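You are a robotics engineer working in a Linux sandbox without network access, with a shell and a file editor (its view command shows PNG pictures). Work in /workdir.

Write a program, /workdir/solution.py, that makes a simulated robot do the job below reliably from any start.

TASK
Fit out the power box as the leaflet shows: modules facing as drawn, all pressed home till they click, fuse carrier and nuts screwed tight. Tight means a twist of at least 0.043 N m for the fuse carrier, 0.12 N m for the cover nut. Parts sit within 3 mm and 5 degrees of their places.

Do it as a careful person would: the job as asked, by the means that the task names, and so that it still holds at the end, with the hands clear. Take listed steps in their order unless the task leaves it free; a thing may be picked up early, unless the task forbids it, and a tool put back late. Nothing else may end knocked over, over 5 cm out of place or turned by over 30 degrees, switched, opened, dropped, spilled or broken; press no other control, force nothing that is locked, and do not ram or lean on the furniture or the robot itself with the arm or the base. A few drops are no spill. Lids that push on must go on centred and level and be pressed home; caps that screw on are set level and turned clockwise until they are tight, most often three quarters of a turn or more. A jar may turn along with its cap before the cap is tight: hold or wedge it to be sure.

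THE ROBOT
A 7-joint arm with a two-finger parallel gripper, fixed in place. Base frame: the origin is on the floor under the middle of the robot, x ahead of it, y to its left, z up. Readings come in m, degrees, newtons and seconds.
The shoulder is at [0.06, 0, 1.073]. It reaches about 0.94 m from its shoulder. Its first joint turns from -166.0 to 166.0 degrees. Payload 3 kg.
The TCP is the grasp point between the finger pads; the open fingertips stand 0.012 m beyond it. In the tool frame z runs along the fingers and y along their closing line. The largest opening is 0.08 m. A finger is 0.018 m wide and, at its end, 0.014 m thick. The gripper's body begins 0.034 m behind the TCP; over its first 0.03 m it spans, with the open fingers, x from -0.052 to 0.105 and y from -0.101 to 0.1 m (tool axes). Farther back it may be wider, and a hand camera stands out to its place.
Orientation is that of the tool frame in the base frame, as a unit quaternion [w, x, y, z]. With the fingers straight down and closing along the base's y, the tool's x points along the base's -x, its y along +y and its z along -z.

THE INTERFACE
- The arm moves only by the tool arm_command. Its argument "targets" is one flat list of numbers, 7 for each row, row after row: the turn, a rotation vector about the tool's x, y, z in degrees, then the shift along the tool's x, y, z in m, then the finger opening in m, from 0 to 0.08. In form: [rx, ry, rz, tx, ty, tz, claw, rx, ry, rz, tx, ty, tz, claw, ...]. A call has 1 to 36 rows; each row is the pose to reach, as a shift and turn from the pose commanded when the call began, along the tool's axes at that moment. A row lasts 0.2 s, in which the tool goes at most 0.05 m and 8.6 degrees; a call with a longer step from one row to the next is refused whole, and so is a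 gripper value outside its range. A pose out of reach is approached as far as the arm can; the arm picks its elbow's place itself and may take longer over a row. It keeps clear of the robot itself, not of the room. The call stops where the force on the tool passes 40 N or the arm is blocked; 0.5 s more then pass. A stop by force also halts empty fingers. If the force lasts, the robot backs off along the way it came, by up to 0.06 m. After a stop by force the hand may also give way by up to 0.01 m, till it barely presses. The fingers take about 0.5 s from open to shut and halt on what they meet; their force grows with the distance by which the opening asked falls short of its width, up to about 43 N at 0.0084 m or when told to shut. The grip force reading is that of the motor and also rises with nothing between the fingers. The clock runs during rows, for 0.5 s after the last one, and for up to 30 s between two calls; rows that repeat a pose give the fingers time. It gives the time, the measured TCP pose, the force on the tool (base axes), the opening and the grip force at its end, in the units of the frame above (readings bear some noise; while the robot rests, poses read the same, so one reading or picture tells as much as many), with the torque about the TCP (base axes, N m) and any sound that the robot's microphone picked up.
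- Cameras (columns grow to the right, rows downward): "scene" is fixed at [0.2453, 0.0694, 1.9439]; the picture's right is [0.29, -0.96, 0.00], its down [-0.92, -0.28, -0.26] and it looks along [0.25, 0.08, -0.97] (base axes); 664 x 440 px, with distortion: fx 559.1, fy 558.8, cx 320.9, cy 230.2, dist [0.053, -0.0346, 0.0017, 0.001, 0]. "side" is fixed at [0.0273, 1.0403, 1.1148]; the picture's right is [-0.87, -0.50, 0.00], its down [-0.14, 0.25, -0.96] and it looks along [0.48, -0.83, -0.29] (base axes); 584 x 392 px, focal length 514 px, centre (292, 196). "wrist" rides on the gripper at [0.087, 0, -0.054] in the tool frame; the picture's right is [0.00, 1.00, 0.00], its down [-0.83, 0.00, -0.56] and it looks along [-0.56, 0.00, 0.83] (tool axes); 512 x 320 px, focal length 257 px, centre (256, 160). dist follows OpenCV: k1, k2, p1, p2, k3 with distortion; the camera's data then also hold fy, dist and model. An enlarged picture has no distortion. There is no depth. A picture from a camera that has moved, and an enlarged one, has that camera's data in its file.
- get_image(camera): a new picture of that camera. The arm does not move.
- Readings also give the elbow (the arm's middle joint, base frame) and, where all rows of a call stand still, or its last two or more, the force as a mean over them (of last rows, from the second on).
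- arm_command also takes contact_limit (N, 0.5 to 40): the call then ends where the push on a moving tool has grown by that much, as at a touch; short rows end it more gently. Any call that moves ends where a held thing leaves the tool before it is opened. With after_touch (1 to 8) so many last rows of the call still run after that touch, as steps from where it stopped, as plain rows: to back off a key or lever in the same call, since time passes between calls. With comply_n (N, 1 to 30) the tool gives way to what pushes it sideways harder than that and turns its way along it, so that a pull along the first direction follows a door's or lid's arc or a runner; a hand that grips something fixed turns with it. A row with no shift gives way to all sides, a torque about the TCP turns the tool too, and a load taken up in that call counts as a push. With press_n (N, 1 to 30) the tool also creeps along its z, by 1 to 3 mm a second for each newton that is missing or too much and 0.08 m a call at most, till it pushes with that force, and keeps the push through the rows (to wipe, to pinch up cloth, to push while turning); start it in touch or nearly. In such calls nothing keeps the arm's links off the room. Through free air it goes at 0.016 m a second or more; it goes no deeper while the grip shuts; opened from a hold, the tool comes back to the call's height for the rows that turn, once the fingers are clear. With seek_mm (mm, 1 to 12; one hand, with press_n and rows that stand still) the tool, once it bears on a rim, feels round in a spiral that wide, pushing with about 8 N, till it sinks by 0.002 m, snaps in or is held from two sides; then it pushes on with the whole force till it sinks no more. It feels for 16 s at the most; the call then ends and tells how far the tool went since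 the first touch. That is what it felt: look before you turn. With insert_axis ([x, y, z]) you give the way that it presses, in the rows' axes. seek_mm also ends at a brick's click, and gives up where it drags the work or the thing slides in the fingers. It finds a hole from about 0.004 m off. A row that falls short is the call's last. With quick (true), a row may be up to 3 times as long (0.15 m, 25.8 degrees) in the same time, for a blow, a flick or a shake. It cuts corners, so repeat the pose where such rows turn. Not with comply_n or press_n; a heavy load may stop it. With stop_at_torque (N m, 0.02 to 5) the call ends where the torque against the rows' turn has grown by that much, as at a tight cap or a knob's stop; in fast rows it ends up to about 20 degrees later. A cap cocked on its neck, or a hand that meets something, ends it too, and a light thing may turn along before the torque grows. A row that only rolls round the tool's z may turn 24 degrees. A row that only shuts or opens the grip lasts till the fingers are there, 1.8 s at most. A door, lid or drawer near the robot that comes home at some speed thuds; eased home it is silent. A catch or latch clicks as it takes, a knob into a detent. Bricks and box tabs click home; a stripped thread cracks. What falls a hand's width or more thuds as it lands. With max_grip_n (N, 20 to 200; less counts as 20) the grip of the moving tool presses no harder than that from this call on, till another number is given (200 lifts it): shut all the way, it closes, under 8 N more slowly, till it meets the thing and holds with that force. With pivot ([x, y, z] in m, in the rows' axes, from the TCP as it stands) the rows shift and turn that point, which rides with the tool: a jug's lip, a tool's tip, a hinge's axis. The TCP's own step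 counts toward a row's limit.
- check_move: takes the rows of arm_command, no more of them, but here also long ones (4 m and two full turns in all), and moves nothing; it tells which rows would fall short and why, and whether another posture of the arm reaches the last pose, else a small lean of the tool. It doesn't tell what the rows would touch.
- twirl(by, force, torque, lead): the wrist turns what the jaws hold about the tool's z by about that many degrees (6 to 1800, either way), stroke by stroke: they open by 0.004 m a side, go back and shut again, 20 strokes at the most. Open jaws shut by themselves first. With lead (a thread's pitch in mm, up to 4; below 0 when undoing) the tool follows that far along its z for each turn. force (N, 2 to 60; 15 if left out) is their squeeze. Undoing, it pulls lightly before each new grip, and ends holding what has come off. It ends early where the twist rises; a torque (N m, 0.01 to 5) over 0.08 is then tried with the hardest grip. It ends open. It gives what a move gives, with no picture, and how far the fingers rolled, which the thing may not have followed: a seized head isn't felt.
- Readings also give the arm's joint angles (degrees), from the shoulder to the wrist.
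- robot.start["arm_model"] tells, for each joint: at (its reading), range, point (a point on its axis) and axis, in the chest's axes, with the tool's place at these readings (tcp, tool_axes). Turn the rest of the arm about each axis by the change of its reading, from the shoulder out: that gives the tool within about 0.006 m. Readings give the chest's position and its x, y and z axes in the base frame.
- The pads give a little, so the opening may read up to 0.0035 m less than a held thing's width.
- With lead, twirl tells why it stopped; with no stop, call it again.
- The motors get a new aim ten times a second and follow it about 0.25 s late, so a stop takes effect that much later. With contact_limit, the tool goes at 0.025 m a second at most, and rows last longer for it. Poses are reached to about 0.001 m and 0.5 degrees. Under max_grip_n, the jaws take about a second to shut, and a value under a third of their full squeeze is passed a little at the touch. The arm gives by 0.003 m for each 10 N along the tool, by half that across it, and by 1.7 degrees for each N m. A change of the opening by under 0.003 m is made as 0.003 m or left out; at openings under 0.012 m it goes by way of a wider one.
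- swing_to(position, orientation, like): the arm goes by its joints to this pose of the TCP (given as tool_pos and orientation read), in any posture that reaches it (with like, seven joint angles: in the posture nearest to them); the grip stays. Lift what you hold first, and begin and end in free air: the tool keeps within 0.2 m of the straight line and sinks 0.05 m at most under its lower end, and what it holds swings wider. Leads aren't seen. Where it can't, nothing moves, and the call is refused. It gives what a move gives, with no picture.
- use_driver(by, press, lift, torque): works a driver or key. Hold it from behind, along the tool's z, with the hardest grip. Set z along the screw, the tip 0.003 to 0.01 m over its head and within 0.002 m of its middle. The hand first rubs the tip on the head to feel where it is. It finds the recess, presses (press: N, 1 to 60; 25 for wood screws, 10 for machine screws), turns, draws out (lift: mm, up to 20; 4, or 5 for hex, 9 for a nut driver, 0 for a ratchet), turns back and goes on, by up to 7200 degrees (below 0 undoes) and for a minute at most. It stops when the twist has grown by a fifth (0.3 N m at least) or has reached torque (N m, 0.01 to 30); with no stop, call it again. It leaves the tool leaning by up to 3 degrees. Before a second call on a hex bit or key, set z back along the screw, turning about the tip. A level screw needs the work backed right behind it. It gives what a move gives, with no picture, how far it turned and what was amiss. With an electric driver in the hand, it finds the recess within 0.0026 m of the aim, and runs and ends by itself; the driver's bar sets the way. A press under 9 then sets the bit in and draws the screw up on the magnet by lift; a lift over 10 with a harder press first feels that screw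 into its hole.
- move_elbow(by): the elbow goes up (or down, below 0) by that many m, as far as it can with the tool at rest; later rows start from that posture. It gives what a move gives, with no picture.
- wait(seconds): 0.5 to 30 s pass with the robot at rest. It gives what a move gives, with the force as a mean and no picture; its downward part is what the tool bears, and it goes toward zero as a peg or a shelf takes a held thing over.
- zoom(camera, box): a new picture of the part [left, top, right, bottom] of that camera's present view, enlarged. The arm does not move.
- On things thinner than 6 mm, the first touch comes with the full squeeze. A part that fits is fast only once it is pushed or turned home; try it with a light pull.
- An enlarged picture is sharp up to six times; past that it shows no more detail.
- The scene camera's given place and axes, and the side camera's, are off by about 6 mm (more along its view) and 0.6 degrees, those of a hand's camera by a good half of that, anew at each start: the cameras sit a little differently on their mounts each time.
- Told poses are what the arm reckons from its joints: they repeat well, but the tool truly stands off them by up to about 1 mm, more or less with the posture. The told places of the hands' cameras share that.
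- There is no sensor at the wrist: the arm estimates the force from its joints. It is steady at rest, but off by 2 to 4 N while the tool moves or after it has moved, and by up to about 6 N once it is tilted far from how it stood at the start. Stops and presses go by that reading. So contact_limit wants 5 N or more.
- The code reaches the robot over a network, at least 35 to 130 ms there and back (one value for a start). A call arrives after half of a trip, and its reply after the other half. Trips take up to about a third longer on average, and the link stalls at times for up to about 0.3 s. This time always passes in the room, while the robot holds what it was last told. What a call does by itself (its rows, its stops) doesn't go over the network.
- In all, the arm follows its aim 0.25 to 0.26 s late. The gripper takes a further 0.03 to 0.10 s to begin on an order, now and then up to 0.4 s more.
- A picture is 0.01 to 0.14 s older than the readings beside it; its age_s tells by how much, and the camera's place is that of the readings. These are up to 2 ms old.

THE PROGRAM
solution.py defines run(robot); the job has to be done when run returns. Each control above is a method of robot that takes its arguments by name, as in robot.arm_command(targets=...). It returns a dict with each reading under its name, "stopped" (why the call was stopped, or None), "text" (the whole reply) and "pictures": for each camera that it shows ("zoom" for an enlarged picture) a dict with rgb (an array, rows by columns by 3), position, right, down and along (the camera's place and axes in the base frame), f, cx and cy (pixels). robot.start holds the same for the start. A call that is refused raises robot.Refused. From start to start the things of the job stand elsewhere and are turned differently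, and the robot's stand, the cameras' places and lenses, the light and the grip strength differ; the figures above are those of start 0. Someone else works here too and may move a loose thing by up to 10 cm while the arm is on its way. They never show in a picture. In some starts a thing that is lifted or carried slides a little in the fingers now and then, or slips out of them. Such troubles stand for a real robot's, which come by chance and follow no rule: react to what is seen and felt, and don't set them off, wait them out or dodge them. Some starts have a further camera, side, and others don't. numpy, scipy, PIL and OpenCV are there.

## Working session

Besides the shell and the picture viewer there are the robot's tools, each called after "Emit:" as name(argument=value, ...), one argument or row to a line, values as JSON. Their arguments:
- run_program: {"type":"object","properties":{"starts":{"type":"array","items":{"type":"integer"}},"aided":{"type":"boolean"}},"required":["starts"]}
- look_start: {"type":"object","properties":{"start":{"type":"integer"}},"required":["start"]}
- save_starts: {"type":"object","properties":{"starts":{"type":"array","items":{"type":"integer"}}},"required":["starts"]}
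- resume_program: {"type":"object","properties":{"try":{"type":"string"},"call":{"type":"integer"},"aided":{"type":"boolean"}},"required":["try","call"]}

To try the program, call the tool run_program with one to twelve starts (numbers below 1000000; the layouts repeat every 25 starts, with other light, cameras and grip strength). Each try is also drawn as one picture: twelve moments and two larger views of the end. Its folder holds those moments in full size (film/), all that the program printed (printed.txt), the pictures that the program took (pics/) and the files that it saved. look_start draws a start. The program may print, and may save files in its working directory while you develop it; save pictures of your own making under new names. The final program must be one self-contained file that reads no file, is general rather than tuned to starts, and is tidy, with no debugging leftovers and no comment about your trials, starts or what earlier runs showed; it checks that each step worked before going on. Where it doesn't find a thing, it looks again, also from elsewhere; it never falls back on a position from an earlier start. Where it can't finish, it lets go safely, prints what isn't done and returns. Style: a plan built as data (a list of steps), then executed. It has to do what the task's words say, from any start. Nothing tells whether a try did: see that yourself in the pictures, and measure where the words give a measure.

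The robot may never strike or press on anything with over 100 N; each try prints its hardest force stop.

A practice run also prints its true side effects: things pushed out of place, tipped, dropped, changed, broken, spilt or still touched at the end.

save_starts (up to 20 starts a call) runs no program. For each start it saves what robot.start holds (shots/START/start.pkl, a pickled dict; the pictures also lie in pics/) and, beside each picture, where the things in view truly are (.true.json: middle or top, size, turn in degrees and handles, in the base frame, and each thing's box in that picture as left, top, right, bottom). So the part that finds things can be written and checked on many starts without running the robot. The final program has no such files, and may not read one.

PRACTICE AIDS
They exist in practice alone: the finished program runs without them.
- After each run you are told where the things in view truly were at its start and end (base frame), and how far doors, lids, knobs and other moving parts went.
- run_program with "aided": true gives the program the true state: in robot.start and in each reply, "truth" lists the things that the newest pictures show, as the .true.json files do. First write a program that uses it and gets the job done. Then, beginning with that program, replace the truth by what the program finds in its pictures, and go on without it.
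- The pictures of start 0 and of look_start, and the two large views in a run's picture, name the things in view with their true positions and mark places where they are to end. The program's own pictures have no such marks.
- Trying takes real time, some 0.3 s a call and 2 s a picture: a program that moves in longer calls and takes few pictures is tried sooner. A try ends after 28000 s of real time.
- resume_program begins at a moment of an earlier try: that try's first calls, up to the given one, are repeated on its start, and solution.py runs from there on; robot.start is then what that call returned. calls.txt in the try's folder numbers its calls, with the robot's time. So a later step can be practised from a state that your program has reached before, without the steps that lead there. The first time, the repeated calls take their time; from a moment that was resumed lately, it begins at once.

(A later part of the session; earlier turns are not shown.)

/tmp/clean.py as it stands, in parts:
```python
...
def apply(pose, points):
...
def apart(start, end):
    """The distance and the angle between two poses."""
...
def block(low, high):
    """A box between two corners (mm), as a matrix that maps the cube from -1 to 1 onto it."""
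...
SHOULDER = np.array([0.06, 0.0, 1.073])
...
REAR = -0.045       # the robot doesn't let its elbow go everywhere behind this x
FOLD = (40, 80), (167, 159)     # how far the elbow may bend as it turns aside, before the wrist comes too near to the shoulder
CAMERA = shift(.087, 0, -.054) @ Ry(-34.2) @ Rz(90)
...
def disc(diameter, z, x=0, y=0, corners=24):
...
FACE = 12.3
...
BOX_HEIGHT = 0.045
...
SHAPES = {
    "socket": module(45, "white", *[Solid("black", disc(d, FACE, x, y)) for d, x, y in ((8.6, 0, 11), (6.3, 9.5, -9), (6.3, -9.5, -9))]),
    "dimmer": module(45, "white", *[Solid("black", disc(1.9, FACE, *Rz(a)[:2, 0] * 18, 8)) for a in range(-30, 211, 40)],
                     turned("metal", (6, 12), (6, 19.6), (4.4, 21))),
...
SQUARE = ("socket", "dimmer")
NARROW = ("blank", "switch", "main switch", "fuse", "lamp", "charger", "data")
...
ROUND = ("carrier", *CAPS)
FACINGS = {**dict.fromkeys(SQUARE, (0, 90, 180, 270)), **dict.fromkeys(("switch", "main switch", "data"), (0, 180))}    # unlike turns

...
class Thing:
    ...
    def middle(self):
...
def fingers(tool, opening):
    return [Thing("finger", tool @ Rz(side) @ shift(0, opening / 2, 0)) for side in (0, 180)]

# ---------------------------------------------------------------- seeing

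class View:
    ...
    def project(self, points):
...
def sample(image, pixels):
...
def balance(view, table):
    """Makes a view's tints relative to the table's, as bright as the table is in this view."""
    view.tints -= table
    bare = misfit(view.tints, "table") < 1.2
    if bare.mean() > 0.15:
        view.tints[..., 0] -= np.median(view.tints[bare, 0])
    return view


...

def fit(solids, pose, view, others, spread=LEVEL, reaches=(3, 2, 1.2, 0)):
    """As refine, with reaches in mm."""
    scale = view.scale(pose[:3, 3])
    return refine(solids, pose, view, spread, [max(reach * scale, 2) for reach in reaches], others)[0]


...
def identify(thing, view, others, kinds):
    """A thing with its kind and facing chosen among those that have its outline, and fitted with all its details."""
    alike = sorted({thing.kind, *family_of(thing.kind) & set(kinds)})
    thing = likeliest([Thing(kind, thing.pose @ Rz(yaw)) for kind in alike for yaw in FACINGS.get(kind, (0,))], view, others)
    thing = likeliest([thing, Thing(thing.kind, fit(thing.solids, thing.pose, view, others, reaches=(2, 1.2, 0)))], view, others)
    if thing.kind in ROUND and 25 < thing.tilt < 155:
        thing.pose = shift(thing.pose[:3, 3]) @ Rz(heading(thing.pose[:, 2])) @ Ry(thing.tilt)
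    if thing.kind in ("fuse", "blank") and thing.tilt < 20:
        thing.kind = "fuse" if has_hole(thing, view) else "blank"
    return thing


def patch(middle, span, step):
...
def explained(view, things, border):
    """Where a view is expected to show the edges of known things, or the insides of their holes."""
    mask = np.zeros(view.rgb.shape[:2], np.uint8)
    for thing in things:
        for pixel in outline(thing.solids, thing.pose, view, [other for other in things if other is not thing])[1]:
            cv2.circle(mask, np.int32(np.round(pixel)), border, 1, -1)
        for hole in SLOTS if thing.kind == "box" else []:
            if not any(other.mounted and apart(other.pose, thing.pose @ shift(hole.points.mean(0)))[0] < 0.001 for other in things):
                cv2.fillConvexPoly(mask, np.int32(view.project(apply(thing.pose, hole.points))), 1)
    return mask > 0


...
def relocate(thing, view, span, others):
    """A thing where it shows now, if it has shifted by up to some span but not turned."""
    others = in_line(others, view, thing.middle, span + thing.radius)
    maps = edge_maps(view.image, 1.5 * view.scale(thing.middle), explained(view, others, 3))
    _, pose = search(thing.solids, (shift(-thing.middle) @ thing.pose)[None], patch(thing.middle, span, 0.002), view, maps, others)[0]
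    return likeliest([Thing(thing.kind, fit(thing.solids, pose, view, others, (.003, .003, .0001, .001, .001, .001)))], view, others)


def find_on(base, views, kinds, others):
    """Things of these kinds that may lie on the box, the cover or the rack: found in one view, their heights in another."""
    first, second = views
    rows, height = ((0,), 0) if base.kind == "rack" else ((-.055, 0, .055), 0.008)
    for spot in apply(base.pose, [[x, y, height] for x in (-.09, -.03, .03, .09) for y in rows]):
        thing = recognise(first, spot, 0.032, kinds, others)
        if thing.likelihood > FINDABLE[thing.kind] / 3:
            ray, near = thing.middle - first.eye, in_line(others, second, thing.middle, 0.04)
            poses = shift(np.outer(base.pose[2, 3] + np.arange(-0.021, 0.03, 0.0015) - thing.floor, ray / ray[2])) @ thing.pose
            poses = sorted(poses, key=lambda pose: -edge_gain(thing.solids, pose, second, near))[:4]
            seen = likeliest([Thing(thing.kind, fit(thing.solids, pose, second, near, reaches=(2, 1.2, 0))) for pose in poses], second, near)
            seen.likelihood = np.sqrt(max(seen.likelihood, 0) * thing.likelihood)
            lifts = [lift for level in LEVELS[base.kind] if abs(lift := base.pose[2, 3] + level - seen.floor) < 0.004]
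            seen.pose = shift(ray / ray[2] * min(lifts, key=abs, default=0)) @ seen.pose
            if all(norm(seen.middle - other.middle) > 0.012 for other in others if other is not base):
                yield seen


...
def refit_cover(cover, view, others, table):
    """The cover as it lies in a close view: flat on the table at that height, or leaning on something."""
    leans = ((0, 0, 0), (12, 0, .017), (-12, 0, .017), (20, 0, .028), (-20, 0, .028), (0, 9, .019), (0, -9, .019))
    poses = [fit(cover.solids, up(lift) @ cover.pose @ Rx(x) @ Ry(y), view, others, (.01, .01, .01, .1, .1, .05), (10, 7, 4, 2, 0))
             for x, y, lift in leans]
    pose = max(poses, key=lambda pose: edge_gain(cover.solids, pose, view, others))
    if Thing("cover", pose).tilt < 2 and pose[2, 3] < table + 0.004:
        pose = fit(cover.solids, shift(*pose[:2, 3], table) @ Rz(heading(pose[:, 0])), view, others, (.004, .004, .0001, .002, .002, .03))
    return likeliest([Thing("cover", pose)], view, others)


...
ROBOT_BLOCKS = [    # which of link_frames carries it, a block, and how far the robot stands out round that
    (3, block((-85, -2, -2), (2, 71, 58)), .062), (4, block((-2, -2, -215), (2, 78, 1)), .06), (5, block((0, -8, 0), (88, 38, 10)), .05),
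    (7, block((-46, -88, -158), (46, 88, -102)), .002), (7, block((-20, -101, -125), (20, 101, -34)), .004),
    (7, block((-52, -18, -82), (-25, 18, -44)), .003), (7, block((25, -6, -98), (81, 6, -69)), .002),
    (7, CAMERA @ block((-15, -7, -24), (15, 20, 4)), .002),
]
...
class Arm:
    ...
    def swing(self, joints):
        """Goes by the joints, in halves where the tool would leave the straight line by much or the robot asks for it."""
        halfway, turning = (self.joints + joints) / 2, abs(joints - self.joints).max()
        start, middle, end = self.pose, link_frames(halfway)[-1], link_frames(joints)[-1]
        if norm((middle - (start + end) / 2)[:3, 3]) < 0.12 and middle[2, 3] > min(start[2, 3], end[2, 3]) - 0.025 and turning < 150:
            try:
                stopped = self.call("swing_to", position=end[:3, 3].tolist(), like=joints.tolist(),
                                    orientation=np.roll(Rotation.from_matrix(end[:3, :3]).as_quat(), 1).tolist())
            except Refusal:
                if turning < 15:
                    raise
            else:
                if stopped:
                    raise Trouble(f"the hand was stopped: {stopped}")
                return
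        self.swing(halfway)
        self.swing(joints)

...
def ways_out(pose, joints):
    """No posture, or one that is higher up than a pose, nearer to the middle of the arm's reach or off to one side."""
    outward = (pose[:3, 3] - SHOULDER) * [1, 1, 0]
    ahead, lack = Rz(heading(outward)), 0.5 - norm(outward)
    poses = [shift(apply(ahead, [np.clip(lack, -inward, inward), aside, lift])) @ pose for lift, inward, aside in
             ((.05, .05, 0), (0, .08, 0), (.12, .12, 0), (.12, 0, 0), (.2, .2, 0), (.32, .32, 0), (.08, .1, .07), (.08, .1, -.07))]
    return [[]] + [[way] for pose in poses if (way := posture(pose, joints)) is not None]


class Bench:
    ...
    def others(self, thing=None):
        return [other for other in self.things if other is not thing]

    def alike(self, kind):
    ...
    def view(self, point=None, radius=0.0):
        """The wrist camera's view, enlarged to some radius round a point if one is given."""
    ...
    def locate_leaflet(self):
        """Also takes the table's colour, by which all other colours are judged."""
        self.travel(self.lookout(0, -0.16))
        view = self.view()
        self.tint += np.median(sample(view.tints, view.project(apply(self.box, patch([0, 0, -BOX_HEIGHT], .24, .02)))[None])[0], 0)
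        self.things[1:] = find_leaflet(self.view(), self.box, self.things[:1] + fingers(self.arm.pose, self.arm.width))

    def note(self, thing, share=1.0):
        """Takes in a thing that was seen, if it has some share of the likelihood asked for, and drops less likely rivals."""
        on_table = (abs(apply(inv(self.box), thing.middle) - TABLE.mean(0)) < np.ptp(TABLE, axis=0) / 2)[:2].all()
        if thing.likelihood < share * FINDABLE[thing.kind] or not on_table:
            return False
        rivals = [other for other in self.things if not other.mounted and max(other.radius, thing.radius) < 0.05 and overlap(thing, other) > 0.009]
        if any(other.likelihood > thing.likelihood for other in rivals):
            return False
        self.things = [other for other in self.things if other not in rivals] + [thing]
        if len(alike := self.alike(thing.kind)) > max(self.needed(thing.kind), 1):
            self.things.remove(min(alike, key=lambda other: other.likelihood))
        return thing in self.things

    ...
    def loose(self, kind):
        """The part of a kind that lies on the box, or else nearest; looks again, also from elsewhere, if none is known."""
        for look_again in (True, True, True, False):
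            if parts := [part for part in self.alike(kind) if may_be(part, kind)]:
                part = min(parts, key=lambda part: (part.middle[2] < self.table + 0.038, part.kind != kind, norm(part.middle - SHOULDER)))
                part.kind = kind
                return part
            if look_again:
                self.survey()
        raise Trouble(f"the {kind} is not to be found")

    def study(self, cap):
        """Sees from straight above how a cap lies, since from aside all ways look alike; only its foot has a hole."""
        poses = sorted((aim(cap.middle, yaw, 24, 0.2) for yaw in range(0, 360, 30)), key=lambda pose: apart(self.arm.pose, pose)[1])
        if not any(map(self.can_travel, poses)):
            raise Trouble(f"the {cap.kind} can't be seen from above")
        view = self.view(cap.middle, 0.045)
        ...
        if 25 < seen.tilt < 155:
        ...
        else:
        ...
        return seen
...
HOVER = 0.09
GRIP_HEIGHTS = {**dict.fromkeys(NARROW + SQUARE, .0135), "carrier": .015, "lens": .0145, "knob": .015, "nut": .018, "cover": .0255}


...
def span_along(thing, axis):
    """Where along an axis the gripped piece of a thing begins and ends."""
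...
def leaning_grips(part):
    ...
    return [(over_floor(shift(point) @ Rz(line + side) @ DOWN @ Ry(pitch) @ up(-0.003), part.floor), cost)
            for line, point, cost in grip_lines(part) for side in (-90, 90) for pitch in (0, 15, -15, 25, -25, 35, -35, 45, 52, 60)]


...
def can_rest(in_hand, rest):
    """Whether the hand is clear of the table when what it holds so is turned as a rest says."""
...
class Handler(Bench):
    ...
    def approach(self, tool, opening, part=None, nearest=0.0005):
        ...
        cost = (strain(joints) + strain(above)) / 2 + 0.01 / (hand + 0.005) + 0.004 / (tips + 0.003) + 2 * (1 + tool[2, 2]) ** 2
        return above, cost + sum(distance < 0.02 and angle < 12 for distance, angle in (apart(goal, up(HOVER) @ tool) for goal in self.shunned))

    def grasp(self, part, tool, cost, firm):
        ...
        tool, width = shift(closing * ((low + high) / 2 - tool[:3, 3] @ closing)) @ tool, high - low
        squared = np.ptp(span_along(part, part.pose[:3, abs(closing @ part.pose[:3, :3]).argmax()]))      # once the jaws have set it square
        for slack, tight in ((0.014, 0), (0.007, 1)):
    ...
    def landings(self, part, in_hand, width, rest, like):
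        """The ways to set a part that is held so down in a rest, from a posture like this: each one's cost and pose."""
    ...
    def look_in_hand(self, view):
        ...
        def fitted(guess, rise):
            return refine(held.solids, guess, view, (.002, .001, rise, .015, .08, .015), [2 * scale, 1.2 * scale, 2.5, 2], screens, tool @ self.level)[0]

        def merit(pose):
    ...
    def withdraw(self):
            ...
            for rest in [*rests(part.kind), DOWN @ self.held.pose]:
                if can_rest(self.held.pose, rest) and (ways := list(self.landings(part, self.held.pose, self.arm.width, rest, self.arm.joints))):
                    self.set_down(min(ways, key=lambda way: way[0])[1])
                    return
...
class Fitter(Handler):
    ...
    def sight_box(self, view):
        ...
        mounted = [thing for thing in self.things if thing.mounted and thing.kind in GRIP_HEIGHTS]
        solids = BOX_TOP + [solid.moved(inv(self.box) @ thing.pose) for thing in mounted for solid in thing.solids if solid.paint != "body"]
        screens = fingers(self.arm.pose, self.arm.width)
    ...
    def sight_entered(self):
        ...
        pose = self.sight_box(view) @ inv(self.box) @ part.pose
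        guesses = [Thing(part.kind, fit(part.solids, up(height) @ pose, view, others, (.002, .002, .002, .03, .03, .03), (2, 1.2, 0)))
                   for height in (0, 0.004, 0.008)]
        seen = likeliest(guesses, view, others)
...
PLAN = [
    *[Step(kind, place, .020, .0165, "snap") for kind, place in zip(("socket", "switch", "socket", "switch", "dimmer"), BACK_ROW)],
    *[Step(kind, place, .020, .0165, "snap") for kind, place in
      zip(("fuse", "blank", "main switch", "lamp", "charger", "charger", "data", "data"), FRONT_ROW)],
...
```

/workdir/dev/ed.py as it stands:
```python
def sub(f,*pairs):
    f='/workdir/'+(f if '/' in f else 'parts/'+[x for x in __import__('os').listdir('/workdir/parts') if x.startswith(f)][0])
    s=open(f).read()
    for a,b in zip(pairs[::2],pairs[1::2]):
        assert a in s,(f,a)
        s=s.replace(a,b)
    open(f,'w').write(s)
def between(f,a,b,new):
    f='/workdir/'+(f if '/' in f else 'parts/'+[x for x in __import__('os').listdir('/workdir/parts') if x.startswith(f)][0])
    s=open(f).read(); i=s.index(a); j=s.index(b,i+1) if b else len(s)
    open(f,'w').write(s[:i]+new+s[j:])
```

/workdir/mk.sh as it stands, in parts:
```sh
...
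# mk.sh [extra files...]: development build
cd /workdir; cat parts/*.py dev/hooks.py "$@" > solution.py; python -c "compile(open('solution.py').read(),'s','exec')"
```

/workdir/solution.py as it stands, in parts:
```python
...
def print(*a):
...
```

```bash
cd /workdir; python - <<'E'
exec(open('dev/ed.py').read())
sub('b_','''FOLD = (40, 80), (167, 159)     # how far the elbow may bend as it turns aside, before the wrist comes too near to the shoulder''',
'''FOLD = (40, 80), (167, 159)     # turns of the elbow aside, and how far it may bend there before the wrist nears the shoulder''')
sub('c_','''disc(d, FACE, x, y)) for d, x, y in ((8.6''','''disc(d, FACE, x, y))
                                    for d, x, y in ((8.6''',
'''FACINGS = {**dict.fromkeys(SQUARE, (0, 90, 180, 270)), **dict.fromkeys(("switch", "main switch", "data"), (0, 180))}    # unlike turns''',
'''FACINGS = {     # the turns in which a module looks different
    **dict.fromkeys(SQUARE, (0, 90, 180, 270)), **dict.fromkeys(("switch", "main switch", "data"), (0, 180)),
}''',
'''for side in (0, 180)]
''','''for side in (0, 180)]

''')
sub('e_','''[0] < 0.001 for other in things):''','''[0] < 0.001
                       for other in things):''',
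'''[None], patch(thing.middle, span, 0.002), view, maps, others)[0]''','''[None], patch(thing.middle, span, 0.002),
                     view, maps, others)[0]''',
'''(.003, .003, .0001, .001, .001, .001)))], view, others)''','''(.003, .003, .0001, .001, .001, .001)))],
                     view, others)''',
'''reaches=(2, 1.2, 0))) for pose in poses], second, near)''','''reaches=(2, 1.2, 0)))
                              for pose in poses], second, near)''',
'''view, others, (.01, .01, .01, .1, .1, .05), (10, 7, 4, 2, 0))
             for x, y, lift in leans]''','''view, others,
                 (.01, .01, .01, .1, .1, .05), (10, 7, 4, 2, 0)) for x, y, lift in leans]''',
'''view, others, (.004, .004, .0001, .002, .002, .03))''','''view, others,
                   (.004, .004, .0001, .002, .002, .03))''')
sub('f_','''    (3, block((-85, -2, -2), (2, 71, 58)), .062), (4, block((-2, -2, -215), (2, 78, 1)), .06), (5, block((0, -8, 0), (88, 38, 10)), .05),
    (7, block((-46, -88, -158), (46, 88, -102)), .002), (7, block((-20, -101, -125), (20, 101, -34)), .004),
    (7, block((-52, -18, -82), (-25, 18, -44)), .003), (7, block((25, -6, -98), (81, 6, -69)), .002),
    (7, CAMERA''','''    (3, block((-85, -2, -2), (2, 71, 58)), .062), (4, block((-2, -2, -215), (2, 78, 1)), .06),
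    (5, block((0, -8, 0), (88, 38, 10)), .05), (7, block((-46, -88, -158), (46, 88, -102)), .002),
    (7, block((-20, -101, -125), (20, 101, -34)), .004), (7, block((-52, -18, -82), (-25, 18, -44)), .003),
    (7, block((25, -6, -98), (81, 6, -69)), .002), (7, CAMERA''',
'''        if norm((middle - (start + end) / 2)[:3, 3]) < 0.12 and middle[2, 3] > min(start[2, 3], end[2, 3]) - 0.025 and turning < 150:''',
'''        if (norm((middle - (start + end) / 2)[:3, 3]) < 0.12 and middle[2, 3] > min(start[2, 3], end[2, 3]) - 0.025
                and turning < 150):''')
sub('g_','''(.2, .2, 0), (.32, .32, 0), (.08, .1, .07), (.08, .1, -.07))]''','''(.2, .2, 0), (.32, .32, 0),
              (.08, .1, .07), (.08, .1, -.07))]''',
'''np.median(sample(view.tints, view.project(apply(self.box, patch([0, 0, -BOX_HEIGHT], .24, .02)))[None])[0], 0)''',
'''np.median(
            sample(view.tints, view.project(apply(self.box, patch([0, 0, -BOX_HEIGHT], .24, .02)))[None])[0], 0)''',
'''[other for other in self.things if not other.mounted and max(''','''[other for other in self.things
                  if not other.mounted and max(''',
'''part.kind != kind, norm(part.middle - SHOULDER)))''','''part.kind != kind,
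                                                    norm(part.middle - SHOULDER)))''',
'''for yaw in range(0, 360, 30)), key=lambda pose: apart(self.arm.pose, pose)[1])''','''for yaw in range(0, 360, 30)),
                       key=lambda pose: apart(self.arm.pose, pose)[1])''')
sub('h_','''GRIP_HEIGHTS = {**dict.fromkeys(NARROW + SQUARE, .0135), "carrier"''','''GRIP_HEIGHTS = {**dict.fromkeys(NARROW + SQUARE, .0135),
                "carrier"''',
'''for side in (-90, 90) for pitch in (0, 15''','''for side in (-90, 90)
            for pitch in (0, 15''',
'''angle < 12 for distance, angle in (apart(goal''','''angle < 12
                                 for distance, angle in (apart(goal''',
'''        squared = np.ptp(span_along(part, part.pose[:3, abs(closing @ part.pose[:3, :3]).argmax()]))      # once the jaws have set it square''',
'''        squared = np.ptp(span_along(part, part.pose[:3, abs(closing @ part.pose[:3, :3]).argmax()]))    # as the jaws will set it''',
'''(.002, .001, rise, .015, .08, .015), [2 * scale''','''(.002, .001, rise, .015, .08, .015),
                          [2 * scale''',
'''                if can_rest(self.held.pose, rest) and (ways := list(self.landings(part, self.held.pose, self.arm.width, rest, self.arm.joints))):''',
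'''                if can_rest(self.held.pose, rest) and (
                        ways := list(self.landings(part, self.held.pose, self.arm.width, rest, self.arm.joints))):''')
sub('i_','''@ thing.pose) for thing in mounted for solid''','''@ thing.pose)
                            for thing in mounted for solid''',
'''view, others, (.002, .002, .002, .03, .03, .03), (2, 1.2, 0)))
                   for height in (0, 0.004, 0.008)]''','''view, others,
                                        (.002, .002, .002, .03, .03, .03), (2, 1.2, 0))) for height in (0, 0.004, 0.008)]''',
'''"snap") for kind, place in zip(("socket"''','''"snap") for kind, place in
      zip(("socket"''')
import ast,glob,re
new=''.join(open(f).read() for f in sorted(glob.glob('parts/*.py')))
new=re.sub(r'\n+(# -{20,})',r'\n\n\n\1',new)
print(ast.dump(ast.parse(new))==ast.dump(ast.parse(open('/tmp/clean.py').read())), max(map(len,new.split('\n'))))
open('solution.py','w').write(new)
E
grep -n "#" solution.py | grep -v "# ---" | sed -E 's/^([0-9]+):.*# /\1 /'; tail -5 solution.py; cp solution.py /tmp/final_v1.py; md5sum solution.py
```

```text
True 130
117 the robot doesn't let its elbow go everywhere behind this x
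118 turns of the elbow aside, and how far it may bend there before the wrist nears the shoulder
165 the first and third joints are nearly in line and change fast
197 two ends and two face normals each
250 its corners, from the box that is screwed to it
290 the turns in which a module looks different
301 for a cap: it was seen from straight above, so it is known how it lies
516 brightness against the table's and its spread; greenness and warmth against grey (all logarithms)
522 kinds of one outline, and the ways that it can lie, each with the range of turns that look different
527 least likelihoods
529 heights at which a fallen part may lie on these
530 spreads of a resting thing's pose
753 which of link_frames carries it, a block, and how far the robot stands out round that
759 from the box: the table, the wall, and whatever stands on the benches to both sides
782 the force that was last read in free air
883 yaws and pitches to look at a place from
917 a Thing whose pose is in the tool frame
918 where the hand set out for last
919 such goals after which the present step went wrong
920 postures that the robot would not swing to
921 how many this step has needed
922 axes, in the tool frame, that were level when it was picked up
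1006 where it could be
1057 it leans on the box
1093 faint on metal
1134 it was laid down otherwise
1196 so that the ends of its windows are in view
1257 from a slant, a cap settles on its foot or on its side
1292 as the jaws will set it
1308 the camera would hang too low
1410 too small to tell its distance by its size, unless it has plainly slid
1468 looks counts the close ones since the part last moved
1512 the part that is in its place but not yet known to be fast
1513 how many troubles there were since it went in
1676 a fit that breaks down on an odd picture is a trouble, too
def run(robot):
    fitter = Fitter(Arm(robot), [step.kind for step in PLAN])
    undone = carry_out(fitter, PLAN) if fitter.persist("looking round", fitter.look_round) else PLAN
    fitter.persist("clearing the hand", fitter.stand_clear)
    print("Not done: " + ", ".join(step.kind for step in undone) if undone else "The power box is fitted out.")
64ac6cec18132fd83f9d56012a854bd6  solution.py
```

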